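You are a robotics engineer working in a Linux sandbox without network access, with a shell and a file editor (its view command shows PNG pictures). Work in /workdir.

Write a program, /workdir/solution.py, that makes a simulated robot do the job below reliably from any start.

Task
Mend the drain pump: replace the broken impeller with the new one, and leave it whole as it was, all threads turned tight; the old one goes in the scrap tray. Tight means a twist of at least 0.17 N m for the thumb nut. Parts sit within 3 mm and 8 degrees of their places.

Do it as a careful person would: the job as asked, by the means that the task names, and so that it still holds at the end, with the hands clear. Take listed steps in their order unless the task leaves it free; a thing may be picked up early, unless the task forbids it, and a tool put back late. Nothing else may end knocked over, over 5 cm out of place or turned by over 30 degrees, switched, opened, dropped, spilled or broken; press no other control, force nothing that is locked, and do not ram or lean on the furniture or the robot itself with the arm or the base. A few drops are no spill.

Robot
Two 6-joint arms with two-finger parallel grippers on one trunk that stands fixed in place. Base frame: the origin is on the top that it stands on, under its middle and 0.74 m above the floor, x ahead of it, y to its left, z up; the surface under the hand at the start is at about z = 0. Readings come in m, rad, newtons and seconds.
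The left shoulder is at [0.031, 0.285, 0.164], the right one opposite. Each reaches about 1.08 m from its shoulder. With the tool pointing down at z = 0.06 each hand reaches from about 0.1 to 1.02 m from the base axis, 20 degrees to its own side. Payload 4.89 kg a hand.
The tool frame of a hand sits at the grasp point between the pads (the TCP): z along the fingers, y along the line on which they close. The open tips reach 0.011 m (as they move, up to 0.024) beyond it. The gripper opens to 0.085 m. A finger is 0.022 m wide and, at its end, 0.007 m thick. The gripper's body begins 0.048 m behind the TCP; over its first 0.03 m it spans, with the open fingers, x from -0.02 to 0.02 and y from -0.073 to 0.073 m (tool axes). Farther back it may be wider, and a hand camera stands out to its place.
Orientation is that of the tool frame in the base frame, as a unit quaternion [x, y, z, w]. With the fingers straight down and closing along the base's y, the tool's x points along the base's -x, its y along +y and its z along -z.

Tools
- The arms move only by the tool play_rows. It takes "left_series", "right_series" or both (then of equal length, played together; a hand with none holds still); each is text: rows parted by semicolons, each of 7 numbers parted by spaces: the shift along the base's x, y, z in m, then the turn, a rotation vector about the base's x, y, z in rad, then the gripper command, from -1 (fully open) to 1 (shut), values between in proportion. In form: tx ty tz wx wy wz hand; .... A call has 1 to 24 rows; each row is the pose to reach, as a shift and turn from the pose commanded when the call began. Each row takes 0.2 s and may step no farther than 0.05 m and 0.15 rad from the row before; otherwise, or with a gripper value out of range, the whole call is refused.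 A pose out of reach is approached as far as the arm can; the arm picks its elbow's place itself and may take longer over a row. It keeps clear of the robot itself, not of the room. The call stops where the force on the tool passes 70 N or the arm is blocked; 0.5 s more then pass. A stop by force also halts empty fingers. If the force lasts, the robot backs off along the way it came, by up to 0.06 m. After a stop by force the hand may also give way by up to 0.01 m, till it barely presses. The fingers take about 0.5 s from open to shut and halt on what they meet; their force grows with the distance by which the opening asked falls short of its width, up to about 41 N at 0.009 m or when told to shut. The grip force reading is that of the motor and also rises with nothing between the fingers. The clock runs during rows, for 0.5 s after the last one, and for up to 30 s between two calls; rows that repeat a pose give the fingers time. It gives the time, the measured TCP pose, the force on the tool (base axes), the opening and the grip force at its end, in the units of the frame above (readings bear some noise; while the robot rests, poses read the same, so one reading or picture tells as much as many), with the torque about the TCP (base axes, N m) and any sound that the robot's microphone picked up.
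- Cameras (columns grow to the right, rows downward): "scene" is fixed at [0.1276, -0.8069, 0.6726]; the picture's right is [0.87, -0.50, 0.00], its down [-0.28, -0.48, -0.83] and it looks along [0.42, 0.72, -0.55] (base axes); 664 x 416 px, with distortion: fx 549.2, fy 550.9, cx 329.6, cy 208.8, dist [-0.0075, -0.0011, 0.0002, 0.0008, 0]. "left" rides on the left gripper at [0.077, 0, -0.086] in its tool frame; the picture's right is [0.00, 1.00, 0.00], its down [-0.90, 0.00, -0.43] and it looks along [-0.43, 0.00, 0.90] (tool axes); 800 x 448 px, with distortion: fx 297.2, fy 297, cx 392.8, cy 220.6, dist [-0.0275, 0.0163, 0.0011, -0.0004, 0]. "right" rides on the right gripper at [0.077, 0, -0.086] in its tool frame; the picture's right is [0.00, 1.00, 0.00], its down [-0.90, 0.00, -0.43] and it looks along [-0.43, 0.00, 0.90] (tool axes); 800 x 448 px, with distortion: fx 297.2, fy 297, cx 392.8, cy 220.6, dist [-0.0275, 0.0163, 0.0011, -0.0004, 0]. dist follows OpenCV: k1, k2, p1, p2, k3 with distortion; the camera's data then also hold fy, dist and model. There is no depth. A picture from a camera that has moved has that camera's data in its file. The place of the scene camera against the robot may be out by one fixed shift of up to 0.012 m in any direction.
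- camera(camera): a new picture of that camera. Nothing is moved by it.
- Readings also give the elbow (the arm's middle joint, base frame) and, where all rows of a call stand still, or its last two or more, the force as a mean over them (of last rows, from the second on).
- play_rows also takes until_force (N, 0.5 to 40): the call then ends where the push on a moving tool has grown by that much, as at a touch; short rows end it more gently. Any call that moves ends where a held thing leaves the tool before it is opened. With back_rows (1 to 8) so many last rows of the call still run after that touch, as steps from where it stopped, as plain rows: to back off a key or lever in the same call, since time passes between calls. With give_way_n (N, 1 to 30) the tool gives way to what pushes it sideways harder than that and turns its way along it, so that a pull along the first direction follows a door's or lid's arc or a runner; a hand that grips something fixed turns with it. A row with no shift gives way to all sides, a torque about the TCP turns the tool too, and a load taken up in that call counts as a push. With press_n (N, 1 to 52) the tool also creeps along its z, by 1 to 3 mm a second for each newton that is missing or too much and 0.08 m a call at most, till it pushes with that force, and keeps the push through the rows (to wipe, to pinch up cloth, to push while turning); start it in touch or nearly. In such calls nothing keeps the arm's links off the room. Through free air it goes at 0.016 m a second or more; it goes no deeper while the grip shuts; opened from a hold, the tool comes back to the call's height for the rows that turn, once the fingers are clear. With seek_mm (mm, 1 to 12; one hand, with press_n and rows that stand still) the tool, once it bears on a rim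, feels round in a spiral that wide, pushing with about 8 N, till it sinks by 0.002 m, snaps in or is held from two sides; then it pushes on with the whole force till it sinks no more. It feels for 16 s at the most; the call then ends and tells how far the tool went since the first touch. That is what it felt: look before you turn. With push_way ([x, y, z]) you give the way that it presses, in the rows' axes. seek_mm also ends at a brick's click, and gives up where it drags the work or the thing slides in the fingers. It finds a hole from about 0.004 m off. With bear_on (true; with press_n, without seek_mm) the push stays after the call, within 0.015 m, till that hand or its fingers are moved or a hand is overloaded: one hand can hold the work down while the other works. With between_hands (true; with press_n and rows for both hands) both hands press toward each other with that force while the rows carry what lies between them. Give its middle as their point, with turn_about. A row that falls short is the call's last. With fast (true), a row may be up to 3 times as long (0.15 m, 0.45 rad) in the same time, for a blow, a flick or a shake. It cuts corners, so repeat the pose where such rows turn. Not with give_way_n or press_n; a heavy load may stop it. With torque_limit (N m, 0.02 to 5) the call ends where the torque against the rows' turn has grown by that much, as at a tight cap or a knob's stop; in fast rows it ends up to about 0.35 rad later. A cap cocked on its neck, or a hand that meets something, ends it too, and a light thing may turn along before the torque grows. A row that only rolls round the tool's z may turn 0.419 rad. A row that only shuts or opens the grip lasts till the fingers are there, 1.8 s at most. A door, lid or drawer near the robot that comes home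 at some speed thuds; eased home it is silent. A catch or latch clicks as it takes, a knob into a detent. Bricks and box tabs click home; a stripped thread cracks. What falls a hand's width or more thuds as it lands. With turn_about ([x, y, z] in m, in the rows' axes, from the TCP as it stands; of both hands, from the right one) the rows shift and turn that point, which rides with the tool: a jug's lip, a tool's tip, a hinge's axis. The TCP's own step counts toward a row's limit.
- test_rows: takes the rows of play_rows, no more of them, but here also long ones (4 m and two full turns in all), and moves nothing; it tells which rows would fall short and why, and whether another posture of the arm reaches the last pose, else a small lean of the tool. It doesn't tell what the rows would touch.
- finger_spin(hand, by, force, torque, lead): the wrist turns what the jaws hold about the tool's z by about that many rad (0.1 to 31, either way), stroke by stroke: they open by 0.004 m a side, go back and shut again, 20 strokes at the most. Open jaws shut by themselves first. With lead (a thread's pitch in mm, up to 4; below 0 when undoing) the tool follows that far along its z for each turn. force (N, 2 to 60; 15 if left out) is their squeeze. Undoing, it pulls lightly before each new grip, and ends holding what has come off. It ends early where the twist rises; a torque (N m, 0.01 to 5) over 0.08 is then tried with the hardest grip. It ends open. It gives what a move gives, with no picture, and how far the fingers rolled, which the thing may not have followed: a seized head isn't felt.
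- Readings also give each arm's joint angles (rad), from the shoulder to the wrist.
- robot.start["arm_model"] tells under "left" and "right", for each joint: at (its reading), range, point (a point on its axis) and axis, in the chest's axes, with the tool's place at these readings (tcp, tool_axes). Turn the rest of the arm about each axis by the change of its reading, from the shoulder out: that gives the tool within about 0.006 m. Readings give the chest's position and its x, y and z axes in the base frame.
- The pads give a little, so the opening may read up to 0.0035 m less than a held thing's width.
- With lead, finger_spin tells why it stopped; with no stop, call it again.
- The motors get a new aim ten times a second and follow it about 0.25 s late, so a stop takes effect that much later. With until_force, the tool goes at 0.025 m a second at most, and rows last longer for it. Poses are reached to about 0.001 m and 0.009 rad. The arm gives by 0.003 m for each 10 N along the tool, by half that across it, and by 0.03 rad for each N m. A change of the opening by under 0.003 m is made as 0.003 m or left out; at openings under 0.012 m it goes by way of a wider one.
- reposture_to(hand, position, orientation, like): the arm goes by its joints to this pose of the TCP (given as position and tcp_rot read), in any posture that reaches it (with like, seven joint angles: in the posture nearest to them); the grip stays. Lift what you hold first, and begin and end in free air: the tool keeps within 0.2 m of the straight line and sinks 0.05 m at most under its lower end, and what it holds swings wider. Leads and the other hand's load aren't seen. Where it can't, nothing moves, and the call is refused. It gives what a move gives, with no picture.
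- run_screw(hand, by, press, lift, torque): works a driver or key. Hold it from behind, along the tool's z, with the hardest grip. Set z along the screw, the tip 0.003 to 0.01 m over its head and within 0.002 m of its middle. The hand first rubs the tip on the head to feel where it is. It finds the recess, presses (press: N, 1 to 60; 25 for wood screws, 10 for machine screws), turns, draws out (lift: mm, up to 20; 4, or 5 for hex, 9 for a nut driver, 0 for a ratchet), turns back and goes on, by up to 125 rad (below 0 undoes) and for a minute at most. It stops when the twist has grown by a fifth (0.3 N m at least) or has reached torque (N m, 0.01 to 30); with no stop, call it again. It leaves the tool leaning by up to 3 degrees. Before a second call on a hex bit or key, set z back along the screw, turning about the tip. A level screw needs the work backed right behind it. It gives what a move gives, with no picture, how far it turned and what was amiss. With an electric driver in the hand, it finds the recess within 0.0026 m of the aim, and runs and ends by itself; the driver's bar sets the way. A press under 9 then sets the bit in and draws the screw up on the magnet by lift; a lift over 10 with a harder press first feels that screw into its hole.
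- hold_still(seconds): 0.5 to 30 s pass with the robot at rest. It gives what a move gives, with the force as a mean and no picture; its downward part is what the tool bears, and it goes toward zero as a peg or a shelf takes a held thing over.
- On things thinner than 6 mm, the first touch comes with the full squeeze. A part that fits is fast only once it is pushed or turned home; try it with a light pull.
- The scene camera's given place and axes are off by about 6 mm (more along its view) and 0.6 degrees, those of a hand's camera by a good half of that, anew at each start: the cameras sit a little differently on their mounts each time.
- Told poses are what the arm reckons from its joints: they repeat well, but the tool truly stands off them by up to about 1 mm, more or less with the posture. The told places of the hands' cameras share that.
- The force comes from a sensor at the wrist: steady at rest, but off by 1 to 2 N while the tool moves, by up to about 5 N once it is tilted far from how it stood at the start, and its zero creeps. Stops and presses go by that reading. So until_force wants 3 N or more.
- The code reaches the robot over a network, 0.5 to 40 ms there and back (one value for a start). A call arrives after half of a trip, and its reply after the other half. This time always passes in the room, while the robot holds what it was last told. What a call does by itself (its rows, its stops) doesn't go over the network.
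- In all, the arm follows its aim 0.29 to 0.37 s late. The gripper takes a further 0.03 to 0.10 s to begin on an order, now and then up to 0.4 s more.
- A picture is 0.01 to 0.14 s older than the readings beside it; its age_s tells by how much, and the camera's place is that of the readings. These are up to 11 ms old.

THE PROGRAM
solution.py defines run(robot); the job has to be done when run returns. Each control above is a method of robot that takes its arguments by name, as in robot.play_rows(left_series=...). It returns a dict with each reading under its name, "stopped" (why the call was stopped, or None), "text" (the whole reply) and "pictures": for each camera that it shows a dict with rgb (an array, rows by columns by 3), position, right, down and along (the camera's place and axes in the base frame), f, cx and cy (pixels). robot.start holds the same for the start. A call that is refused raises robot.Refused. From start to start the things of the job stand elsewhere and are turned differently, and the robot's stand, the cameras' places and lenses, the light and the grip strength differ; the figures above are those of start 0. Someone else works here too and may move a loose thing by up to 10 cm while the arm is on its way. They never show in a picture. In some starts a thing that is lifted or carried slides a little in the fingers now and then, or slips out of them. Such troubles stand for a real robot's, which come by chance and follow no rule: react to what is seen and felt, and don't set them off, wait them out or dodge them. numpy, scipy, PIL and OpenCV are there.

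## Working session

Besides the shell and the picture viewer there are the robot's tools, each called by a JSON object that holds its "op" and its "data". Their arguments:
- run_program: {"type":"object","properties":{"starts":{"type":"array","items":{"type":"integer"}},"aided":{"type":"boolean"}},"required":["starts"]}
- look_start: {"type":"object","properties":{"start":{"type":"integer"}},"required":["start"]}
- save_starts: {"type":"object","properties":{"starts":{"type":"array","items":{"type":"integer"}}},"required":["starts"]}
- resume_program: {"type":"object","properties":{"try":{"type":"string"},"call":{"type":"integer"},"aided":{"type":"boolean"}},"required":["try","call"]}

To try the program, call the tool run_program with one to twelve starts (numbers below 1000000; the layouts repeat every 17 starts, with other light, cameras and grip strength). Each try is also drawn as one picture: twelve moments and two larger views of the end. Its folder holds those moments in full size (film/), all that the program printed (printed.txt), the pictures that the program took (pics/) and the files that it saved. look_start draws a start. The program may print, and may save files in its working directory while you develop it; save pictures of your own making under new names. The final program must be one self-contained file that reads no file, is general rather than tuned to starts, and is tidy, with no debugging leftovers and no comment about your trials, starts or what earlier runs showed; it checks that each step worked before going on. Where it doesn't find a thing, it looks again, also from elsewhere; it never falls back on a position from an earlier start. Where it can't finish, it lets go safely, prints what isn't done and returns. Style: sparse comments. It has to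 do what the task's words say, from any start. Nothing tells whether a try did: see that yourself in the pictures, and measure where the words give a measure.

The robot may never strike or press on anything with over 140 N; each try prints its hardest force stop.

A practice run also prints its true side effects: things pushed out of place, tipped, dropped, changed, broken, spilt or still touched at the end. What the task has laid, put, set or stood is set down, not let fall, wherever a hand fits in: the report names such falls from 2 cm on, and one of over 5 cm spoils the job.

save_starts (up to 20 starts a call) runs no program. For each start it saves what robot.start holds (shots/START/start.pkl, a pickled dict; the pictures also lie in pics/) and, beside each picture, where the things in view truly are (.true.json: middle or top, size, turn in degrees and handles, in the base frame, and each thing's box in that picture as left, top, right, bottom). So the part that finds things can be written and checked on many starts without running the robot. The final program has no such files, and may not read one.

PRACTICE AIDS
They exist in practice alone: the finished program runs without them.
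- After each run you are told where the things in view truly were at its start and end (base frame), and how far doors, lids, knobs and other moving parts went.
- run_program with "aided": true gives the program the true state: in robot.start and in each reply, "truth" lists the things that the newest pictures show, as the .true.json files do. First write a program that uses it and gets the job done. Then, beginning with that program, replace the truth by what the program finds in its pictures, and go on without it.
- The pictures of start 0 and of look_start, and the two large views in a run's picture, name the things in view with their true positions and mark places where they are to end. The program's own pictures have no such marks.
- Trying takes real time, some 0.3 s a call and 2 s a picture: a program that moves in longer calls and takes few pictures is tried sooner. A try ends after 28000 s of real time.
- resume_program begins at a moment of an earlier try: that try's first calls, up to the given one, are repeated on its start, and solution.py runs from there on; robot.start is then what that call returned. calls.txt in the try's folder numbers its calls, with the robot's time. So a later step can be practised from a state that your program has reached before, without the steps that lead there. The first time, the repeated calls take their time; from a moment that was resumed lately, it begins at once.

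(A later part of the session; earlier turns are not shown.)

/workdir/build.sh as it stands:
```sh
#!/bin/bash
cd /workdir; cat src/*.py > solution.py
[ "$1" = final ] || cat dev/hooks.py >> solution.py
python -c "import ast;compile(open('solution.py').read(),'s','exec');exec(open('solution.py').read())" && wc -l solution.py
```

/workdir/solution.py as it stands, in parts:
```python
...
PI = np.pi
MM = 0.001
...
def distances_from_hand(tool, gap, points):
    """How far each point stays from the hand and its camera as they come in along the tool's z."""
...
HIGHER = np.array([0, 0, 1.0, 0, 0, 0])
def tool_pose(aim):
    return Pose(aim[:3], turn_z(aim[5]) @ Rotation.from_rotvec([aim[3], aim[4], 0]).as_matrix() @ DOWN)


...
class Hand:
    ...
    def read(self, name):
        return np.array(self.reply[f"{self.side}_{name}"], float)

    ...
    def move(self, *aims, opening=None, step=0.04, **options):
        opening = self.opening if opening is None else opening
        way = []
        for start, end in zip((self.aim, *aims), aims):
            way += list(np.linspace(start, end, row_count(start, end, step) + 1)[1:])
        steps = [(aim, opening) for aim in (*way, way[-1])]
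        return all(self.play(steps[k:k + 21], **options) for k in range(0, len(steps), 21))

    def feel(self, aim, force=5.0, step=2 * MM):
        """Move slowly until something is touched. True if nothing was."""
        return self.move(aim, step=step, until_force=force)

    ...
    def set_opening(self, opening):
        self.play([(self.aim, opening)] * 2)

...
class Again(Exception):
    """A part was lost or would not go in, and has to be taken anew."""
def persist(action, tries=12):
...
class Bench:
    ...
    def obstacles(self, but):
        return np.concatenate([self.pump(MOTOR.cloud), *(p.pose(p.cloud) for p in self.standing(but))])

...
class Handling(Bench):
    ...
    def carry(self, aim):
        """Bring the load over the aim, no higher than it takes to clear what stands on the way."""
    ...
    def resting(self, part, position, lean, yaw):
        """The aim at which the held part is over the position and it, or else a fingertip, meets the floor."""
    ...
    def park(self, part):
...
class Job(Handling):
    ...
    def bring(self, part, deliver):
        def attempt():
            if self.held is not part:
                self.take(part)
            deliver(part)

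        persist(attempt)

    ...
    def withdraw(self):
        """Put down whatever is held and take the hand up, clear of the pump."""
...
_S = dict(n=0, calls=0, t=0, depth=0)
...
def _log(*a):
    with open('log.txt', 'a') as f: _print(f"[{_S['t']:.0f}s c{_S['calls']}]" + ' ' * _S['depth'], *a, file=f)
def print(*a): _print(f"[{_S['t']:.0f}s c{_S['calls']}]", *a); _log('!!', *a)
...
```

```bash
cd /workdir && grep -v "measure_pump" runs/049_start163/log.txt | sed 's/| T:.*new impeller[^;]*;/|/; s/; pump motor.*//' | cut -c1-230 | sed -n 8,110p
```

```text
[233s c6]   LOOK v003 | thumb nut [352 -23 23] -172.0/45; thumb nut [264 -105 17] 173.0/0; broken impeller [394 -70 86] -90.0/0
[235s c7]   ~r n=7  to [420.0 -64.7 229.4] [0.0 0.0 131.8] err [-0.1 0.2 0.0] [0.1 0.0 -0.3] F[-0.5 0.4 0.2] Mz -0.03 gap 0.0  
[235s c8]   LOOK v004 | thumb nut [352 -23 23] -172.0/45; thumb nut [264 -105 17] 173.0/0; broken impeller [394 -70 86] -90.0/0
[235s c8]   = hunt left thumb nut ->  sup [0.77, 0.77, 0.76, 0.76, 0.76, 0.76, 0.74, 0.74] merit 0.74 [347.0 -25.6 17.4] yaw 38.0 tilt 48.1
[235s c8]  = plan_grip left thumb nut ->  sup [] [343.2 -14.1 40.9] [0.0 -20.0 -45.0] in part [-18.7 -0.7 18.7] w 0.016
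[268s c9]  ~r n=21  to [353.4 -29.0 229.4] [0.0 0.0 -29.6] err [-0.2 -0.1 -0.4] [0.1 -0.2 -0.2] F[0.3 -0.3 0.5] Mz -0.04 gap 0.0  
[269s c10]  ~r n=3  to [347.0 -25.6 229.4] [0.0 0.0 -45.0] err [-0.0 0.3 -0.3] [-0.0 -0.3 -0.0] F[-0.4 0.1 0.1] Mz -0.02 gap 0.0  
[270s c11]  ~r n=2  to [347.0 -25.6 209.1] [0.0 0.0 -45.0] err [-0.0 0.5 -0.3] [-0.0 -0.3 -0.0] F[-1.0 0.3 0.1] Mz -0.02 gap 0.0  
[270s c12]  LOOK v005 | thumb nut [352 -23 23] -172.0/45; thumb nut [264 -105 17] 173.0/0
[270s c12]  = spot left thumb nut -> True sup [0.75] [346.8 -25.9 17.4] yaw 9.1 tilt 48.1
[270s c12]  = plan_grip left thumb nut ->  sup [] [342.9 -14.3 40.9] [0.0 -20.0 -45.0] in part [-18.7 -0.7 18.7] w 0.016
[273s c13]  ~r n=4  to [331.1 -2.6 209.1] [0.0 -20.0 -45.0] err [0.5 0.2 0.5] [0.0 -0.2 -0.2] F[0.0 -0.4 0.4] Mz -0.01 gap 0.0  
[280s c14]  ~r n=16 {'until_force': 10} to [336.0 -7.4 67.8] [0.0 -20.0 -45.0] err [-0.3 0.3 -0.2] [0.1 -0.3 -0.2] F[-0.9 0.8 0.2] Mz -0.01 gap 36.0  
[280s c15]  LOOK v006 | thumb nut [352 -23 23] -172.0/45; thumb nut [264 -105 17] 173.0/0
[280s c15]  = spot left thumb nut -> True sup [0.64] [348.0 -27.5 17.4] yaw 9.7 tilt 48.1
[281s c16]  ~r n=2  to [339.0 -11.0 60.3] [0.0 -20.0 -44.3] err [0.1 -0.2 -0.2] [0.0 0.1 0.1] F[-0.3 0.5 -0.2] Mz -0.02 gap 36.0  
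[283s c17]  ~r n=7 {'until_force': 6} to [344.0 -16.0 40.9] [0.0 -20.0 -44.3] err [0.3 0.3 -0.1] [0.0 0.1 0.1] F[-0.5 0.7 -0.5] Mz -0.03 gap 36.0  
[284s c18]  ~r n=2  to [344.0 -16.0 40.9] [0.0 -20.0 -44.3] err [0.2 0.3 0.0] [0.0 0.1 0.1] F[-1.0 0.2 0.3] Mz 0.0 gap 25.2  
[284s c18] = hold left thumb nut ->  sup [] in hand [0.0 -0.0 26.8] [0.0 0.0 0.0]
[284s c18] > lift left thumb nut
[286s c19]  ~r n=3 {'until_force': 6.5} to [344.0 -16.0 44.9] [0.0 -20.0 -44.3] err [0.3 0.1 -0.1] [0.0 0.1 0.1] F[0.1 0.4 -0.3] Mz -0.02 gap 25.2  
[288s c20]  ~r n=11 {'until_force': 10} to [332.1 -4.3 90.6] [0.0 -20.0 -44.3] err [0.2 -0.6 0.2] [0.0 0.1 0.1] F[-0.2 -0.2 -0.1] Mz 0.0 gap 25.2  
[288s c20] > park left thumb nut
[288s c20]  > carry 
[290s c21]   ~r n=3  to [332.1 -4.3 138.8] [0.0 -20.0 -44.3] err [0.4 -0.2 0.0] [0.0 0.1 0.1] F[-1.1 0.6 -1.7] Mz 0.01 gap 25.2  
[293s c22]   ~r n=11  to [262.9 135.8 73.2] [0.0 -0.0 10.2] err [0.2 -0.5 0.2] [-0.2 0.1 -0.1] F[-0.2 -0.1 -0.4] Mz -0.02 gap 25.2  
[293s c23]  HELD thumb nut [-3.7 -1.9 20.4] tilt 47 yaw -98.0
[293s c23]  LOOK v007 | thumb nut [267 134 53] -98.0/47; thumb nut [264 -105 17] 173.0/0; pump board [364 -70 9] -90.0/0
[293s c23]  = follow_slide left thumb nut ->  sup [] in hand [0.0 -0.0 26.8] [0.0 0.0 0.0]
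[293s c23]  > set_down left thumb nut
[294s c24]   ~r n=2  to [262.9 135.8 73.2] [0.0 -0.0 10.2] err [0.3 -0.7 0.2] [-0.2 0.1 -0.2] F[-0.1 -0.2 -0.5] Mz -0.03 gap 25.2  
[296s c25]   ~r n=6 {'until_force': 5.0} to [262.9 135.8 55.9] [0.0 0.0 10.2] err [0.3 -0.5 -0.2] [-0.2 0.1 -0.2] F[-0.9 0.0 0.1] Mz 0.0 gap 25.2  
[298s c26]   ~r n=21 {'until_force': 5.0} to [262.9 135.8 17.9] [0.0 -0.0 10.2] err [0.5 -0.2 22.0] [-0.2 0.1 -0.2] F[-0.3 0.1 0.9] Mz -0.03 gap 25.2 NOT stopped in row 11 (right hand): the force on the tool changed by as much as 
[300s c27]   ~r n=2  to [263.4 135.6 39.9] [-0.2 0.1 10.0] err [0.0 0.0 -0.1] [0.0 0.0 0.0] F[-0.3 0.2 0.7] Mz -0.03 gap 36.0  
[301s c28]   ~r n=3  to [263.4 135.7 69.9] [-0.2 0.1 10.0] err [-0.2 -0.2 0.2] [0.0 0.0 0.0] F[-0.7 0.9 0.2] Mz -0.03 gap 36.0  
[301s c28] !! Trying again: the left thumb nut does not stand upright yet.
[301s c28] > grasp left thumb nut
[301s c28]  > search left thumb nut
[303s c29]   ~r n=5  to [263.4 135.7 229.1] [-0.2 0.1 10.0] err [-0.0 -0.2 0.2] [0.0 0.0 0.0] F[0.4 -0.2 0.3] Mz -0.01 gap 36.0  
[306s c30]   ~r n=14  to [281.5 175.4 229.1] [0.0 0.0 -90.0] err [-0.1 0.2 0.2] [0.1 0.1 0.3] F[0.0 0.4 0.8] Mz -0.01 gap 36.0  
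[306s c31]   LOOK v008 | thumb nut [269 133 19] -88.0/45; thumb nut [264 -105 17] 173.0/0
[310s c32]   ~r n=13  to [240.0 135.5 229.1] [0.0 0.0 0.0] err [0.3 0.2 -0.3] [0.3 0.1 0.3] F[-0.4 1.0 0.0] Mz -0.04 gap 36.0  
[310s c33]   LOOK v009 | thumb nut [269 133 19] -88.0/45; thumb nut [264 -105 17] 173.0/0
[313s c34]   ~r n=13  to [263.4 75.5 229.1] [0.0 0.0 90.0] err [0.2 -0.3 0.2] [0.0 0.0 0.2] F[-0.2 0.5 0.7] Mz -0.04 gap 36.0  
[313s c35]   LOOK v010 | thumb nut [269 133 19] -88.0/45; thumb nut [264 -105 17] 173.0/0
[315s c36]   ~r n=7  to [303.3 90.7 229.1] [0.0 0.0 131.8] err [0.3 0.3 -0.1] [0.3 0.1 0.4] F[-1.0 0.3 -0.1] Mz -0.02 gap 36.0  
[315s c37]   LOOK v011 | thumb nut [269 133 19] -88.0/45; thumb nut [264 -105 17] 173.0/0
[315s c37]   = hunt left thumb nut ->  sup [0.78, 0.77, 0.77, 0.77, 0.77, 0.77, 0.71, 0.71] merit 0.71 [266.4 128.0 14.4] yaw 62.3 tilt 48.1
[315s c37]  = plan_grip left thumb nut ->  sup [] [276.8 146.6 38.2] [8.0 37.5 71.6] in part [-1.8 -3.2 31.8] w 0.024800000000000003
[340s c38]  ~r n=9  to [266.4 128.0 229.1] [0.0 0.0 71.6] err [0.0 0.6 -0.1] [0.1 0.3 0.5] F[-0.5 -0.2 0.3] Mz -0.03 gap 36.0  
[341s c39]  ~r n=2  to [266.4 128.0 209.1] [0.0 0.0 71.6] err [0.3 0.5 0.2] [0.1 0.3 0.6] F[-0.1 0.3 0.1] Mz -0.01 gap 36.0  
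[341s c40]  LOOK v012 | thumb nut [269 133 19] -88.0/45; thumb nut [264 -105 17] 173.0/0
[341s c40]  = spot left thumb nut -> True sup [0.75] [266.7 127.6 14.4] yaw 23.9 tilt 48.1
[341s c40]  = plan_grip left thumb nut ->  sup [] [277.1 146.1 38.2] [8.0 37.5 71.7] in part [-1.8 -3.2 31.8] w 0.024800000000000003
[343s c41]  ~r n=6  to [283.7 157.5 209.1] [8.0 37.5 71.7] err [-0.2 -0.5 0.3] [0.3 -0.0 0.3] F[-1.0 -0.4 -0.8] Mz 0.05 gap 36.0  
[350s c42]  ~r n=17 {'until_force': 10} to [283.7 157.5 55.0] [8.0 37.5 71.7] err [0.5 -0.3 0.3] [0.3 -0.0 0.3] F[-0.2 0.6 -0.6] Mz 0.05 gap 32.8  
[350s c43]  LOOK v013 | thumb nut [269 133 19] -88.0/45; thumb nut [264 -105 17] 173.0/0; pump board [364 -70 9] -90.0/0
[350s c43]  = spot left thumb nut -> True sup [0.7] [266.4 127.7 14.4] yaw 24.2 tilt 48.1
[351s c44]  ~r n=2  to [280.9 153.4 48.7] [8.0 37.5 71.9] err [-0.7 0.6 -0.2] [0.3 -0.0 0.1] F[-0.8 0.2 -0.3] Mz 0.08 gap 32.8  
[353s c45]  ~r n=5 {'until_force': 6} to [276.8 146.3 38.2] [8.0 37.5 71.9] err [0.1 0.4 0.2] [0.3 -0.0 0.1] F[-0.5 0.5 -0.2] Mz 0.04 gap 32.8  
[354s c46]  ~r n=2  to [276.8 146.3 38.2] [8.0 37.5 71.9] err [-0.5 -0.2 0.3] [0.3 -0.0 0.1] F[-0.1 0.2 0.0] Mz 0.02 gap 24.4  
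[354s c47]  LOOK v014 | thumb nut [268 132 19] -88.0/45; thumb nut [264 -105 17] 173.0/0; pump board [364 -70 9] -90.0/0
[354s c47] = hold left thumb nut ->  sup [] in hand [1.7 0.5 32.2] [5.4 9.0 60.0]
[354s c47] > lift left thumb nut
[356s c48]  ~r n=3 {'until_force': 6.5} to [276.8 146.3 42.2] [8.0 37.5 71.9] err [-0.9 -0.3 -0.5] [0.3 -0.0 0.1] F[-0.8 0.2 -0.9] Mz 0.05 gap 24.4  
[356s c48] > park left thumb nut
[356s c48]  > carry 
[357s c49]   ~r n=3  to [276.8 146.3 76.7] [8.0 37.5 71.9] err [-0.3 0.5 -0.1] [0.3 -0.0 0.1] F[-0.9 -0.5 -1.5] Mz 0.04 gap 24.4  
[360s c50]   ~r n=12  to [319.1 179.7 78.9] [0.2 -10.0 10.4] err [-0.9 -0.0 0.0] [0.3 -0.0 -0.3] F[-0.2 0.3 0.1] Mz -0.04 gap 24.4  
[360s c51]  HELD thumb nut [1.6 -0.4 25.0] tilt 3 yaw -158.0
[360s c51]  LOOK v015 | thumb nut [321 180 54] -158.0/3; thumb nut [264 -105 17] 173.0/0
[360s c51]  = spot new impeller -> True sup [0.63, 0.23, 0.15, 0.26, 0.18, 0.16, 0.63] [356.7 76.0 9.1] yaw 9.7 tilt 0.0
[360s c51]  = follow_slide left thumb nut ->  sup [0.45, 0.63, 0.71, 0.71, 0.18, 0.22, 0.72, 0.51, 0.72] in hand [1.7 0.6 33.3] [5.4 9.0 60.0]
[360s c51]  > set_down left thumb nut
[362s c52]   ~r n=2  to [318.9 179.6 78.9] [0.2 -10.0 10.4] err [-0.6 0.1 0.1] [0.3 -0.0 -0.3] F[-0.2 0.3 0.0] Mz -0.04 gap 24.4  
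[364s c53]   ~r n=9 {'until_force': 5.0} to [318.9 179.6 50.2] [0.2 -10.0 10.4] err [-0.6 0.4 -0.4] [0.3 -0.0 -0.3] F[-1.4 -0.2 0.0] Mz -0.01 gap 24.4  
[366s c54]   ~r n=8 {'until_force': 5.0} to [318.9 179.6 36.2] [0.2 -10.0 10.4] err [-0.4 0.6 5.6] [0.3 -0.0 -0.3] F[0.0 0.6 1.0] Mz -0.01 gap 24.4 NOT stopped in row 6 (right hand): the force on the tool changed by as much as was
[367s c55]   ~r n=2  to [318.5 180.2 41.8] [0.5 -10.1 10.1] err [-0.1 0.0 0.0] [0.0 0.0 0.0] F[-0.3 0.3 0.5] Mz -0.01 gap 34.4  
[368s c56]   ~r n=3  to [313.4 179.0 71.3] [0.5 -10.1 10.1] err [0.0 -0.1 0.1] [0.0 0.0 -0.0] F[-1.0 0.7 -0.1] Mz -0.07 gap 34.4  
[368s c56] !! nut parked
[371s c57] ~r n=8  to [313.4 179.0 320.0] [0.5 -10.1 10.1] err [-0.7 -0.7 -0.1] [0.0 0.0 -0.0] F[-0.8 0.8 0.4] Mz -0.06 gap 34.4  
```

```bash
cd /workdir && cat > dev/foot.py <<'E'

# ======== drops at the pump's foot (development only)
def run(robot):
    job = Job(robot); persist(job.survey, 3)
    rng = np.random.default_rng([SEED, int(robot.start['pictures']['right']['rgb'].sum()) % 100000])
    nut = job.nuts[rng.integers(2)]
    job.bring(nut, job.lay_aside)
    def drop(part):
        if not part.squarely_held:
            job.park(part); raise Again('regrip')
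        r = 0.012 if part is job.new else 0
        x = rng.choice([-1, -1, 1]) * rng.uniform(0.040 + r, 0.052 + r)
        place = job.pump((x, rng.choice([-1, 1]) * rng.uniform(0.045, 0.066), 0))
        points = job.obstacles(part)
        for h in np.arange(0.015, 0.13, 0.01):
            aims = [job.resting(part, place, (0, 0), yaw) + h * HIGHER for yaw in np.arange(-6, 8) * PI / 12]
            room = [min(distances_from_hand(tool_pose(a), part.pinch.opening, points).min(), 0.02) for a in aims]
            if max(room) > 2 * MM: break
        aim = aims[int(np.argmax(room))]
        job.carry(aim); job.hand.feel(aim, 5, 0.01)
        job.held = None; job.hand.set_opening(part.pinch.opening); job.hand.set_opening(part.pinch.opening)
        job.hand.move(job.hand.aim + 0.05 * HIGHER)
        part.pose, part.lost, part.seated = job.hand.tool @ part.in_hand, True, False
        _log('DROPPED', part.name, h)
    for k in range(ROUNDS):
        part = job.new if k % 3 == 2 else nut
        try:
            job.bring(part, drop); t = _S['t']
            job.bring(part, job.lay_aside); print('OK', part.name, round(_S['t'] - t))
        except Stuck as e:
            print('FAIL', e); break
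    job.withdraw()
E
./build.sh && echo "SEED, ROUNDS = 1, 5" >> solution.py && cat dev/foot.py >> solution.py && python -c "exec(open('solution.py').read())"
```

```text
1660 solution.py
```

{"op": "run_program", "data": {"starts": [0,1,2,3,4,5,6,7], "aided": true}}

```text
start 0: the program ran to its end; ended at 1472 s after 587 calls; force stops 0; side effects: none; picture: runs/050_start0/film.png
truly, at the start (base frame, m): pump housing middle [0.376, -0.07, 0.104], turned -90.0 degrees; clamp plate middle [0.394, -0.07, 0.111], turned -90.0 degrees; new impeller middle [0.389, 0.116, 0.022], turned -21.0 degrees; thumb nut middle [0.394, -0.014, 0.117], turned -90.0 degrees; thumb nut middle [0.394, -0.126, 0.117], turned -90.0 degrees; scrap tray top [0.434, -0.29, 0.013], turned -90.0 degrees; pump leaflet middle [0.631, -0.095, 0.133], turned -89.0 degrees; pump motor middle [0.391, -0.07, 0.066], turned -90.0 degrees; pump board middle [0.364, -0.07, 0.009], turned -90.0 degrees; scrap tray middle [0.434, -0.29, 0.022], turned -90.0 degrees
truly, at the end (base frame, m): pump housing middle [0.377, -0.07, 0.104], turned -90.0 degrees; clamp plate middle [0.394, -0.07, 0.112], turned -89.0 degrees; new impeller middle [0.285, 0.181, 0.022], turned -90.0 degrees; thumb nut middle [0.394, -0.013, 0.117], turned -90.0 degrees; thumb nut middle [0.264, -0.194, 0.017], turned 29.0 degrees; scrap tray top [0.434, -0.29, 0.013], turned -90.0 degrees; pump motor middle [0.391, -0.069, 0.066], turned -90.0 degrees; pump board middle [0.364, -0.07, 0.009], turned -90.0 degrees; scrap tray middle [0.434, -0.29, 0.022], turned -90.0 degrees; pump leaflet middle [0.631, -0.095, 0.133], turned -89.0 degrees
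[274s c108] Trying again: the right thumb nut does not stand upright yet.
[350s c137] OK right thumb nut 189
[460s c184] OK right thumb nut 77
[577s c232] OK new impeller 78
[682s c276] Trying again: the right thumb nut does not stand upright yet.
[827s c326] Trying again: the right thumb nut does not stand upright yet.
[889s c352] Trying again: the right thumb nut does not stand upright yet.
[952s c378] Trying again: the right thumb nut does not stand upright yet.
[1016s c404] Trying again: the right thumb nut does not stand upright yet.
[1081s c430] Trying again: the right thumb nut does not stand upright yet.
[1145s c456] Trying again: the right thumb nut does not stand upright yet.
[1209s c482] Trying again: the right thumb nut does not stand upright yet.
[1274s c508] Trying again: the right thumb nut does not stand upright yet.
[1340s c534] Trying again: the right thumb nut does not stand upright yet.
[1404s c560] Trying again: the right thumb nut does not stand upright yet.
[1469s c586] FAIL the right thumb nut does not stand upright yet

start 1: the program ran to its end; ended at 1045 s after 403 calls; force stops 0; side effects: none; picture: runs/050_start1/film.png
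truly, at the start (base frame, m): pump housing middle [0.376, -0.07, 0.104], turned -90.0 degrees; clamp plate middle [0.394, -0.07, 0.111], turned -90.0 degrees; new impeller middle [0.329, 0.071, 0.022], turned 134.0 degrees; thumb nut middle [0.394, -0.014, 0.117], turned -90.0 degrees; thumb nut middle [0.394, -0.126, 0.117], turned -90.0 degrees; scrap tray top [0.434, -0.29, 0.013], turned -90.0 degrees; scrap tray middle [0.434, -0.29, 0.022], turned -90.0 degrees; pump leaflet middle [0.633, -0.083, 0.133], turned -91.0 degrees; pump motor middle [0.391, -0.07, 0.066], turned -90.0 degrees
truly, at the end (base frame, m): pump housing middle [0.376, -0.069, 0.104], turned -90.0 degrees; clamp plate middle [0.394, -0.069, 0.112], turned -90.0 degrees; new impeller middle [0.329, 0.071, 0.022], turned 134.0 degrees; thumb nut middle [0.394, -0.013, 0.117], turned -90.0 degrees; thumb nut middle [0.262, -0.193, 0.017], turned -8.0 degrees; scrap tray top [0.434, -0.29, 0.013], turned -90.0 degrees; pump motor middle [0.391, -0.069, 0.066], turned -90.0 degrees; pump board middle [0.364, -0.07, 0.009], turned -90.0 degrees; scrap tray middle [0.434, -0.29, 0.022], turned -90.0 degrees; pump leaflet middle [0.633, -0.083, 0.133], turned -91.0 degrees
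[316s c122] Trying again: the right thumb nut does not stand upright yet.
[386s c148] Trying again: the right thumb nut does not stand upright yet.
[455s c174] Trying again: the right thumb nut does not stand upright yet.
[525s c200] Trying again: the right thumb nut does not stand upright yet.
[585s c220] Trying again: the right thumb nut slipped from the fingers.
[653s c246] Trying again: the right thumb nut does not stand upright yet.
[719s c272] Trying again: the right thumb nut does not stand upright yet.
[784s c298] Trying again: the right thumb nut does not stand upright yet.
[848s c324] Trying again: the right thumb nut does not stand upright yet.
[911s c350] Trying again: the right thumb nut does not stand upright yet.
[976s c376] Trying again: the right thumb nut does not stand upright yet.
[1043s c402] FAIL the right thumb nut does not stand upright yet

start 2: the program ran to its end; ended at 537 s after 171 calls; force stops 0; side effects: drain pump nut0 on the floor; picture: runs/050_start2/film.png
truly, at the start (base frame, m): pump housing middle [0.376, -0.07, 0.104], turned -90.0 degrees; clamp plate middle [0.394, -0.07, 0.111], turned -90.0 degrees; new impeller middle [0.407, 0.197, 0.022], turned 55.0 degrees; thumb nut middle [0.394, -0.014, 0.117], turned -90.0 degrees; thumb nut middle [0.394, -0.126, 0.117], turned -90.0 degrees; scrap tray top [0.396, -0.216, 0.013], turned 173.0 degrees; pump leaflet middle [0.632, -0.101, 0.133], turned -89.0 degrees; pump motor middle [0.391, -0.07, 0.066], turned -90.0 degrees; pump board middle [0.364, -0.07, 0.009], turned -90.0 degrees; scrap tray middle [0.396, -0.216, 0.022], turned 173.0 degrees
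truly, at the end (base frame, m): pump housing middle [0.376, -0.07, 0.104], turned -90.0 degrees; clamp plate middle [0.394, -0.07, 0.112], turned -90.0 degrees; new impeller middle [0.407, 0.197, 0.022], turned 55.0 degrees; thumb nut middle [0.394, -0.126, 0.117], turned -90.0 degrees; scrap tray top [0.396, -0.216, 0.013], turned 173.0 degrees
[520s c170] FAIL the left thumb nut was not found

start 3: the program ran to its end; ended at 1065 s after 410 calls; force stops 0; side effects: none; picture: runs/050_start3/film.png
truly, at the start (base frame, m): pump housing middle [0.376, -0.07, 0.104], turned -90.0 degrees; clamp plate middle [0.394, -0.07, 0.111], turned -90.0 degrees; new impeller middle [0.429, 0.169, 0.022], turned -90.0 degrees; thumb nut middle [0.394, -0.014, 0.117], turned -90.0 degrees; thumb nut middle [0.394, -0.126, 0.117], turned -90.0 degrees; scrap tray top [0.434, -0.29, 0.013], turned -90.0 degrees; pump leaflet middle [0.632, -0.07, 0.133], turned -90.0 degrees; pump motor middle [0.391, -0.07, 0.066], turned -90.0 degrees; scrap tray middle [0.434, -0.29, 0.022], turned -90.0 degrees; pump board middle [0.364, -0.07, 0.009], turned -90.0 degrees
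truly, at the end (base frame, m): pump housing middle [0.376, -0.07, 0.104], turned -90.0 degrees; clamp plate middle [0.394, -0.071, 0.112], turned -90.0 degrees; new impeller middle [0.429, 0.169, 0.022], turned -90.0 degrees; thumb nut middle [0.263, 0.042, 0.017], turned 26.0 degrees; thumb nut middle [0.394, -0.126, 0.117], turned -90.0 degrees; scrap tray top [0.434, -0.29, 0.013], turned -90.0 degrees; pump motor middle [0.391, -0.071, 0.066], turned -90.0 degrees; pump board middle [0.364, -0.07, 0.009], turned -90.0 degrees; pump leaflet middle [0.632, -0.07, 0.133], turned -90.0 degrees
[330s c123] Trying again: the left thumb nut does not stand upright yet.
[398s c149] Trying again: the left thumb nut does not stand upright yet.
[467s c175] Trying again: the left thumb nut does not stand upright yet.
[537s c201] Trying again: the left thumb nut does not stand upright yet.
[605s c227] Trying again: the left thumb nut does not stand upright yet.
[673s c253] Trying again: the left thumb nut does not stand upright yet.
[741s c279] Trying again: the left thumb nut does not stand upright yet.
[804s c305] Trying again: the left thumb nut does not stand upright yet.
[868s c331] Trying again: the left thumb nut does not stand upright yet.
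[932s c357] Trying again: the left thumb nut does not stand upright yet.
[998s c383] Trying again: the left thumb nut does not stand upright yet.
[1063s c409] FAIL the left thumb nut does not stand upright yet

start 4: the program ran to its end; ended at 1624 s after 596 calls; force stops 0; side effects: none; picture: runs/050_start4/film.png
truly, at the start (base frame, m): pump housing middle [0.376, -0.07, 0.104], turned -90.0 degrees; clamp plate middle [0.394, -0.07, 0.111], turned -90.0 degrees; new impeller middle [0.409, 0.082, 0.022], turned 43.0 degrees; thumb nut middle [0.394, -0.014, 0.117], turned -90.0 degrees; thumb nut middle [0.394, -0.126, 0.117], turned -90.0 degrees; scrap tray top [0.402, -0.206, 0.013], turned -173.0 degrees; pump leaflet middle [0.636, -0.033, 0.133], turned -90.0 degrees; scrap tray middle [0.402, -0.206, 0.022], turned -173.0 degrees; pump motor middle [0.391, -0.07, 0.066], turned -90.0 degrees; pump board middle [0.364, -0.07, 0.009], turned -90.0 degrees
truly, at the end (base frame, m): pump housing middle [0.38, -0.07, 0.104], turned -90.0 degrees; clamp plate middle [0.398, -0.07, 0.112], turned -90.0 degrees; new impeller middle [0.413, 0.083, 0.022], turned 43.0 degrees; thumb nut middle [0.398, -0.014, 0.117], turned -90.0 degrees; thumb nut middle [0.269, 0.046, 0.017], turned 43.0 degrees; scrap tray top [0.405, -0.205, 0.013], turned -173.0 degrees; pump motor middle [0.395, -0.07, 0.066], turned -90.0 degrees; pump board middle [0.367, -0.069, 0.009], turned -90.0 degrees; scrap tray middle [0.405, -0.205, 0.022], turned -173.0 degrees; pump leaflet middle [0.636, -0.033, 0.133], turned -90.0 degrees
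[233s c94] Trying again: the right thumb nut would not lift.
[721s c234] Trying again: the right thumb nut does not stand upright yet.
[789s c263] OK right thumb nut 629
[900s c309] Trying again: the right thumb nut does not stand upright yet.
[968s c335] Trying again: the right thumb nut does not stand upright yet.
[1034s c361] Trying again: the right thumb nut does not stand upright yet.
[1098s c387] Trying again: the right thumb nut does not stand upright yet.
[1163s c413] Trying again: the right thumb nut does not stand upright yet.
[1229s c439] Trying again: the right thumb nut does not stand upright yet.
[1295s c465] Trying again: the right thumb nut does not stand upright yet.
[1362s c491] Trying again: the right thumb nut does not stand upright yet.
[1426s c517] Trying again: the right thumb nut does not stand upright yet.
[1490s c543] Trying again: the right thumb nut does not stand upright yet.
[1556s c569] Trying again: the right thumb nut does not stand upright yet.
[1621s c595] FAIL the right thumb nut does not stand upright yet

start 5: the program ran to its end; ended at 1089 s after 432 calls; force stops 0; side effects: none; picture: runs/050_start5/film.png
truly, at the start (base frame, m): pump housing middle [0.376, -0.07, 0.104], turned -90.0 degrees; clamp plate middle [0.394, -0.07, 0.111], turned -90.0 degrees; new impeller middle [0.346, 0.043, 0.022], turned -144.0 degrees; thumb nut middle [0.394, -0.014, 0.117], turned -90.0 degrees; thumb nut middle [0.394, -0.126, 0.117], turned -90.0 degrees; scrap tray top [0.434, -0.29, 0.013], turned -90.0 degrees; pump leaflet middle [0.634, -0.084, 0.133], turned -90.0 degrees; pump motor middle [0.391, -0.07, 0.066], turned -90.0 degrees; scrap tray middle [0.434, -0.29, 0.022], turned -90.0 degrees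; pump board middle [0.364, -0.07, 0.009], turned -90.0 degrees
truly, at the end (base frame, m): pump housing middle [0.376, -0.07, 0.104], turned -90.0 degrees; clamp plate middle [0.394, -0.07, 0.112], turned -90.0 degrees; new impeller middle [0.346, 0.043, 0.022], turned -144.0 degrees; thumb nut middle [0.394, -0.014, 0.117], turned -90.0 degrees; thumb nut middle [0.265, -0.196, 0.017], turned -162.0 degrees; scrap tray top [0.434, -0.29, 0.013], turned -90.0 degrees; pump motor middle [0.391, -0.07, 0.066], turned -90.0 degrees; pump board middle [0.364, -0.07, 0.009], turned -90.0 degrees; scrap tray middle [0.434, -0.29, 0.022], turned -90.0 degrees; pump leaflet middle [0.634, -0.084, 0.133], turned -90.0 degrees
[244s c101] OK right thumb nut 83
[350s c145] Trying again: the right thumb nut does not stand upright yet.
[417s c171] Trying again: the right thumb nut does not stand upright yet.
[486s c197] Trying again: the right thumb nut does not stand upright yet.
[556s c223] Trying again: the right thumb nut does not stand upright yet.
[624s c249] Trying again: the right thumb nut does not stand upright yet.
[693s c275] Trying again: the right thumb nut does not stand upright yet.
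[761s c301] Trying again: the right thumb nut does not stand upright yet.
[825s c327] Trying again: the right thumb nut does not stand upright yet.
[889s c353] Trying again: the right thumb nut does not stand upright yet.
[954s c379] Trying again: the right thumb nut does not stand upright yet.
[1021s c405] Trying again: the right thumb nut does not stand upright yet.
[1086s c431] FAIL the right thumb nut does not stand upright yet

start 6: the program ran to its end; ended at 1093 s after 399 calls; force stops 0; side effects: none; picture: runs/050_start6/film.png
truly, at the start (base frame, m): pump housing middle [0.376, -0.07, 0.104], turned -90.0 degrees; clamp plate middle [0.394, -0.07, 0.111], turned -90.0 degrees; new impeller middle [0.399, 0.085, 0.022], turned 137.0 degrees; thumb nut middle [0.394, -0.014, 0.117], turned -90.0 degrees; thumb nut middle [0.394, -0.126, 0.117], turned -90.0 degrees; scrap tray top [0.434, -0.29, 0.013], turned -90.0 degrees; pump leaflet middle [0.627, -0.053, 0.133], turned -90.0 degrees; scrap tray middle [0.434, -0.29, 0.022], turned -90.0 degrees; pump motor middle [0.391, -0.07, 0.066], turned -90.0 degrees; pump board middle [0.364, -0.07, 0.009], turned -90.0 degrees
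truly, at the end (base frame, m): pump housing middle [0.376, -0.071, 0.104], turned -90.0 degrees; clamp plate middle [0.394, -0.071, 0.112], turned -90.0 degrees; new impeller middle [0.284, 0.165, 0.022], turned 0.0 degrees; thumb nut middle [0.394, -0.015, 0.117], turned -90.0 degrees; thumb nut middle [0.43, -0.035, 0.025], turned 0.0 degrees; scrap tray top [0.434, -0.29, 0.013], turned -90.0 degrees; pump leaflet middle [0.627, -0.053, 0.133], turned -90.0 degrees
[235s c99] Trying again: the right thumb nut does not stand upright yet.
[309s c128] OK right thumb nut 151
[423s c173] Trying again: the right thumb nut does not stand upright yet.
[493s c201] OK right thumb nut 149
[604s c248] OK new impeller 77
[1080s c398] FAIL the right thumb nut was not found

start 7: the program ran to its end; ended at 1160 s after 352 calls; force stops 0; side effects: none; picture: runs/050_start7/film.png
truly, at the start (base frame, m): pump housing middle [0.376, -0.07, 0.104], turned -90.0 degrees; clamp plate middle [0.394, -0.07, 0.111], turned -90.0 degrees; new impeller middle [0.375, 0.071, 0.022], turned -106.0 degrees; thumb nut middle [0.394, -0.014, 0.117], turned -90.0 degrees; thumb nut middle [0.394, -0.126, 0.117], turned -90.0 degrees; scrap tray top [0.434, -0.29, 0.013], turned -90.0 degrees; scrap tray middle [0.434, -0.29, 0.022], turned -90.0 degrees; pump leaflet middle [0.634, -0.068, 0.133], turned -90.0 degrees; pump motor middle [0.391, -0.07, 0.066], turned -90.0 degrees; pump board middle [0.364, -0.07, 0.009], turned -90.0 degrees
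truly, at the end (base frame, m): pump housing middle [0.376, -0.069, 0.104], turned -90.0 degrees; clamp plate middle [0.394, -0.07, 0.112], turned -90.0 degrees; new impeller middle [0.375, 0.071, 0.022], turned -106.0 degrees; thumb nut middle [0.403, -0.205, 0.022], turned 79.0 degrees; thumb nut middle [0.394, -0.126, 0.117], turned -90.0 degrees; scrap tray top [0.432, -0.285, 0.013], turned -92.0 degrees; scrap tray middle [0.432, -0.285, 0.022], turned -92.0 degrees; pump motor middle [0.391, -0.07, 0.066], turned -90.0 degrees; pump board middle [0.364, -0.07, 0.009], turned -90.0 degrees; pump leaflet middle [0.634, -0.068, 0.133], turned -90.0 degrees
[1158s c351] FAIL the left thumb nut could not be gripped
```

```bash
cd /workdir && cat > dev/fl.sh <<'E'
#!/bin/bash
grep "DROPPED\|= hunt\|!!\|plan_grip\|NOT\|= hold" runs/$1/log.txt | awk '/plan_grip/{if(last~/plan_grip/){last=$0;next}} {if(last!="")print last; last=$0} END{print last}' | sed 's/ ->  sup \[[^]]*\]//; s/thumb //; s/NOT stopped.*/NOT/; s/0000000.*//; s/ Mz [-0-9.]*//' | cut -c1-170
E
chmod +x dev/fl.sh; dev/fl.sh 050_start1 | sed -n 1,22p; echo; dev/fl.sh 050_start3 | sed -n 1,16p; echo;  dev/fl.sh 050_start2; echo; dev/fl.sh 050_start7
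```

```text
[41s c22]  = plan_grip right nut [393.4 -125.5 135.6] [0.0 0.0 -0.1] in part [0.0 0.0 27.5] w 0.0248
[118s c46]  = hold right nut in hand [0.3 0.7 27.5] [-0.3 0.1 -0.1]
[129s c53]   ~r n=8 {'until_force': 5.0} to [263.9 -104.7 29.7] [-0.3 -0.1 9.9] err [-0.1 0.3 6.2] [-0.0 0.0 -0.4] F[-0.2 0.3 0.1] gap 24.1 NOT
[148s c63]  = plan_grip right nut [236.1 -151.9 35.6] [0.0 0.0 70.0] in part [0.0 0.0 27.5] w 0.0248
[160s c70] = hold right nut in hand [-0.4 0.7 27.6] [-0.3 0.3 59.8]
[173s c77] DROPPED right nut 0.065
[185s c86]   = hunt right nut merit 0.72 [374.6 -1.3 27.2] yaw -0.1 tilt 180.0
[223s c90]  = plan_grip right nut [369.3 7.4 38.4] [-0.0 -30.0 -60.0] in part [5.4 9.3 -11.3] w 0.016
[246s c102]   = hunt right nut merit 0.71 [374.4 -2.3 28.6] yaw 7.5 tilt 172.6
[284s c106]  = plan_grip right nut [374.8 8.5 38.2] [0.0 -30.0 -90.0] in part [0.5 11.8 -8.1] w 0.016
[298s c112] = hold right nut in hand [0.0 -0.0 26.8] [0.0 0.0 0.0]
[314s c120]   ~r n=21 {'until_force': 5.0} to [262.2 -193.4 16.9] [0.0 -0.0 9.7] err [-0.4 0.4 23.5] [-0.2 -0.1 -0.1] F[-0.1 0.2 0.4] gap 24.8 NOT
[316s c122] !! Trying again: the right nut does not stand upright yet.
[330s c131]   = hunt right nut merit 0.79 [252.2 -193.2 24.2] yaw -68.5 tilt 180.0
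[362s c134]  = plan_grip right nut [251.7 -193.2 36.3] [0.0 0.0 -0.0] in part [0.0 0.0 -12.1] w 0.016
[373s c139] = hold right nut in hand [0.0 -0.0 26.8] [0.0 0.0 0.0]
[383s c146]   ~r n=21 {'until_force': 5.0} to [262.2 -193.4 16.9] [0.0 -0.0 9.7] err [-0.1 0.4 20.0] [0.0 0.1 -0.0] F[0.0 -0.2 0.5] gap 24.4 NOT
[386s c148] !! Trying again: the right nut does not stand upright yet.
[400s c157]   = hunt right nut merit 0.78 [261.3 -192.8 24.2] yaw -113.4 tilt 180.0
[431s c160]  = plan_grip right nut [260.9 -192.4 36.3] [0.0 0.0 -0.0] in part [0.0 -0.0 -12.1] w 0.016
[443s c165] = hold right nut in hand [0.0 -0.0 26.8] [0.0 0.0 0.0]
[453s c172]   ~r n=21 {'until_force': 5.0} to [262.2 -193.4 16.9] [0.0 -0.0 9.7] err [-0.1 -0.5 19.4] [0.4 0.1 -0.5] F[0.0 -0.1 -0.1] gap 24.8 NOT

[42s c22]  = plan_grip left nut [394.4 -15.1 136.0] [0.0 0.0 0.1] in part [0.0 0.0 27.5] w 0.0248
[118s c46]  = hold left nut in hand [0.2 -0.4 27.9] [0.1 0.0 0.0]
[129s c53]   ~r n=8 {'until_force': 5.0} to [264.4 -30.9 30.9] [0.1 -0.0 10.1] err [-0.5 -0.0 6.4] [0.0 0.1 -0.1] F[0.0 0.0 0.5] gap 24.0 NOT
[134s c58]  = plan_grip left nut [263.2 -31.7 36.5] [0.0 0.0 10.0] in part [0.0 0.0 27.5] w 0.0248
[156s c69]   = hunt left nut merit 0.80 [302.5 31.5 9.0] yaw -67.5 tilt 0.0
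[197s c78]   = hunt left nut merit 0.82 [302.5 31.3 9.0] yaw -22.6 tilt 0.0
[224s c81]  = plan_grip left nut [302.1 31.6 36.5] [0.0 0.0 10.0] in part [0.0 0.0 27.5] w 0.0248
[237s c88] = hold left nut in hand [-0.3 -0.4 27.3] [0.4 -0.1 -0.1]
[250s c95] DROPPED left nut 0.035
[264s c104]   = hunt left nut merit 0.76 [439.2 24.9 25.0] yaw 134.3 tilt 180.0
[302s c108]  = plan_grip left nut [439.2 28.8 36.8] [-0.0 -10.0 -90.0] in part [-3.4 -0.3 -11.8] w 0.016
[315s c114] = hold left nut in hand [0.0 -0.0 26.8] [0.0 0.0 0.0]
[327s c121]   ~r n=21 {'until_force': 5.0} to [263.1 42.7 17.8] [0.0 -0.0 10.3] err [0.6 0.5 20.5] [-0.2 0.0 -0.2] F[-0.1 -0.3 0.3] gap 24.8 NOT
[330s c123] !! Trying again: the left nut does not stand upright yet.
[344s c132]   = hunt left nut merit 0.75 [262.3 41.7 25.0] yaw 67.0 tilt 180.0
[375s c135]  = plan_grip left nut [261.8 42.1 37.1] [0.0 0.0 -0.0] in part [0.0 -0.0 -12.1] w 0.016

[42s c22]  = plan_grip left nut [394.5 -13.6 135.8] [0.0 0.0 -0.1] in part [0.0 0.0 27.5] w 0.0248
[117s c46]  = hold left nut in hand [-0.3 0.9 28.4] [0.2 0.1 -0.5]
[129s c53]   ~r n=8 {'until_force': 5.0} to [263.9 -30.6 30.7] [0.2 -0.1 9.5] err [0.6 -0.5 6.9] [0.1 0.1 -0.4] F[0.2 0.1 0.8] gap 24.4 NOT
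[134s c58]  = plan_grip left nut [264.0 -30.3 36.3] [0.0 0.0 9.7] in part [0.0 0.0 27.5] w 0.0248
[146s c64] = hold left nut in hand [-0.5 0.4 27.8] [0.0 -0.3 -0.4]
[159s c71] DROPPED left nut 0.085
[172s c80]   = hunt left nut merit 0.28 [453.1 -194.5 8.8] yaw 180.0 tilt 0.0
[218s c89]   = hunt left nut merit 0.00 [343.8 -116.2 21.2] yaw -179.8 tilt 90.0
[260s c98]   = hunt left nut merit 0.28 [447.6 -189.4 11.5] yaw -24.3 tilt 22.9
[306s c107]   = hunt left nut merit 0.27 [353.1 -255.0 28.9] yaw 152.6 tilt 149.0
[336s c116]   = hunt left nut merit 0.32 [437.8 -259.3 28.8] yaw 67.7 tilt 180.0
[366s c125]   = hunt left nut merit 0.00 [413.9 180.1 11.5] yaw -150.6 tilt 22.9
[397s c134]   = hunt left nut merit 0.00 [404.0 184.4 14.0] yaw -47.4 tilt 48.1
[427s c143]   = hunt left nut merit 0.00 [307.1 -525.6 12.2] yaw -136.4 tilt 90.0
[458s c152]   = hunt left nut merit 0.00 [305.8 -537.2 5.0] yaw -158.4 tilt 48.1
[490s c161]   = hunt left nut merit 0.00 [415.1 180.0 11.5] yaw -162.4 tilt 22.9
[520s c170]   = hunt left nut merit 0.00 [403.2 181.4 14.0] yaw -26.9 tilt 48.1
[520s c170] !! FAIL the left nut was not found

[42s c22]  = plan_grip left nut [394.2 -12.4 135.8] [0.0 0.0 0.0] in part [0.0 0.0 27.5] w 0.0248
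[120s c46]  = hold left nut in hand [-1.2 1.0 27.4] [0.1 0.2 0.0]
[132s c53]   ~r n=8 {'until_force': 5.0} to [263.0 -29.5 30.4] [0.1 -0.2 10.0] err [0.9 0.0 5.7] [0.1 -0.1 -0.2] F[-0.1 0.4 1.1] gap 24.5 NOT
[138s c58]  = plan_grip left nut [263.9 -28.6 36.0] [0.0 0.0 10.0] in part [0.0 0.0 27.5] w 0.0248
[152s c65] = hold left nut in hand [-0.3 0.7 27.2] [-0.1 -0.0 -0.2]
[163s c72] DROPPED left nut 0.085
[176s c81]   = hunt left nut merit 0.49 [404.8 -209.4 21.0] yaw -91.6 tilt 90.0
[222s c90]   = hunt left nut merit 0.54 [404.6 -218.0 8.6] yaw -112.5 tilt 0.0
[241s c93]  = plan_grip left nut [402.3 -218.6 35.8] [-0.0 -10.0 27.5] in part [-2.5 -1.4 27.2] w 0.0248
[265s c105]   = hunt left nut merit 0.53 [412.2 -218.0 13.8] yaw 178.4 tilt 48.1
[298s c108]  = plan_grip left nut [408.6 -217.8 37.3] [0.0 11.9 -2.3] in part [14.3 0.0 19.2] w 0.0248
[321s c120]   = hunt left nut merit 0.73 [392.8 -215.4 21.0] yaw -10.9 tilt 90.2
[351s c123]  = plan_grip left nut [416.3 -216.7 39.8] [-10.1 10.1 -12.5] in part [-16.6 9.6 23.5] w 0.0248
[362s c128]  ~r n=6 {'until_force': 6} to [416.5 -217.3 39.8] [-10.1 10.1 -12.6] err [3.4 1.2 13.5] [-0.1 -0.0 -0.1] F[-0.2 -0.3 0.3] gap 34.0 NOT
[378s c138]   = hunt left nut merit 0.55 [404.9 -212.9 11.3] yaw -93.7 tilt 22.9
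[378s c138]  = plan_grip left nut [404.1 -225.4 40.8] [21.5 -7.8 16.3] in part [0.0 -0.0 32.1] w 0.0248
[423s c150]   = hunt left nut merit 0.52 [405.3 -212.2 28.7] yaw -97.3 tilt 149.0
[423s c150]  = plan_grip left nut [404.9 -216.0 41.8] [0.0 0.0 45.0] in part [-1.7 9.9 -9.3] w 0.016
[469s c162]   = hunt left nut merit 0.54 [397.0 -214.6 13.8] yaw -23.5 tilt 48.1
[501s c165]  = plan_grip left nut [416.9 -224.2 38.3] [7.5 17.6 -15.1] in part [-0.0 2.7 33.8] w 0.0248
[524s c177]   = hunt left nut merit 0.51 [404.9 -218.0 8.6] yaw 90.0 tilt 0.0
[564s c186]   = hunt left nut merit 0.71 [392.4 -215.7 21.0] yaw -11.0 tilt 90.0
[606s c195]   = hunt left nut merit 0.51 [406.5 -212.2 28.7] yaw -109.5 tilt 149.0
[634s c204]   = hunt left nut merit 0.48 [406.1 -224.7 15.3] yaw 173.5 tilt 22.9
[678s c213]   = hunt left nut merit 0.52 [404.9 -217.8 8.6] yaw 112.6 tilt 0.0
[693s c216]  = plan_grip left nut [405.2 -228.3 40.0] [0.0 0.0 10.0] in part [2.3 -3.9 27.5] w 0.0248
[717s c228]   = hunt left nut merit 0.51 [404.8 -217.8 8.6] yaw -67.4 tilt 0.0
[754s c237]   = hunt left nut merit 0.75 [392.4 -215.4 21.0] yaw -11.6 tilt 90.0
[790s c246]   = hunt left nut merit 0.49 [405.2 -212.1 28.7] yaw -97.6 tilt 149.0
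[816s c255]   = hunt left nut merit 0.47 [405.6 -224.1 15.3] yaw 179.3 tilt 22.9
[856s c264]   = hunt left nut merit 0.52 [405.1 -212.9 11.3] yaw -97.8 tilt 22.9
[856s c264]  = plan_grip left nut [408.0 -220.4 39.6] [15.1 -27.3 40.9] in part [5.2 -3.0 28.8] w 0.0248
[886s c276]   = hunt left nut merit 0.50 [404.9 -217.9 8.6] yaw 89.9 tilt 0.0
[927s c285]   = hunt left nut merit 0.50 [403.9 -217.7 24.6] yaw 112.3 tilt 180.0
[963s c294]   = hunt left nut merit 0.48 [403.0 -216.7 21.0] yaw -87.5 tilt 90.0
[991s c303]   = hunt left nut merit 0.48 [399.7 -231.5 25.0] yaw 66.8 tilt 90.0
[1031s c312]   = hunt left nut merit 0.50 [396.4 -214.7 13.8] yaw -21.8 tilt 48.1
[1058s c321]   = hunt left nut merit 0.51 [409.0 -217.5 11.3] yaw 173.9 tilt 22.9
[1086s c330]   = hunt left nut merit 0.53 [400.5 -215.5 11.3] yaw -29.5 tilt 22.9
[1086s c330]  = plan_grip left nut [416.4 -220.0 40.7] [17.4 5.0 19.0] in part [2.6 -4.5 33.3] w 0.0248
[1117s c342]   = hunt left nut merit 0.51 [404.4 -218.1 8.6] yaw 45.0 tilt 0.0
[1144s c345]  = plan_grip left nut [398.6 -220.7 39.4] [0.0 -20.0 25.0] in part [-3.6 6.2 30.8] w 0.0248
[1157s c350]  ~r n=5 {'until_force': 6} to [398.4 -219.8 39.4] [0.0 -20.0 25.0] err [-5.0 -2.5 15.6] [-0.1 -0.0 0.0] F[1.4 -0.4 1.0] gap 34.0 NOT
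[1158s c351] !! FAIL the left nut could not be gripped
```

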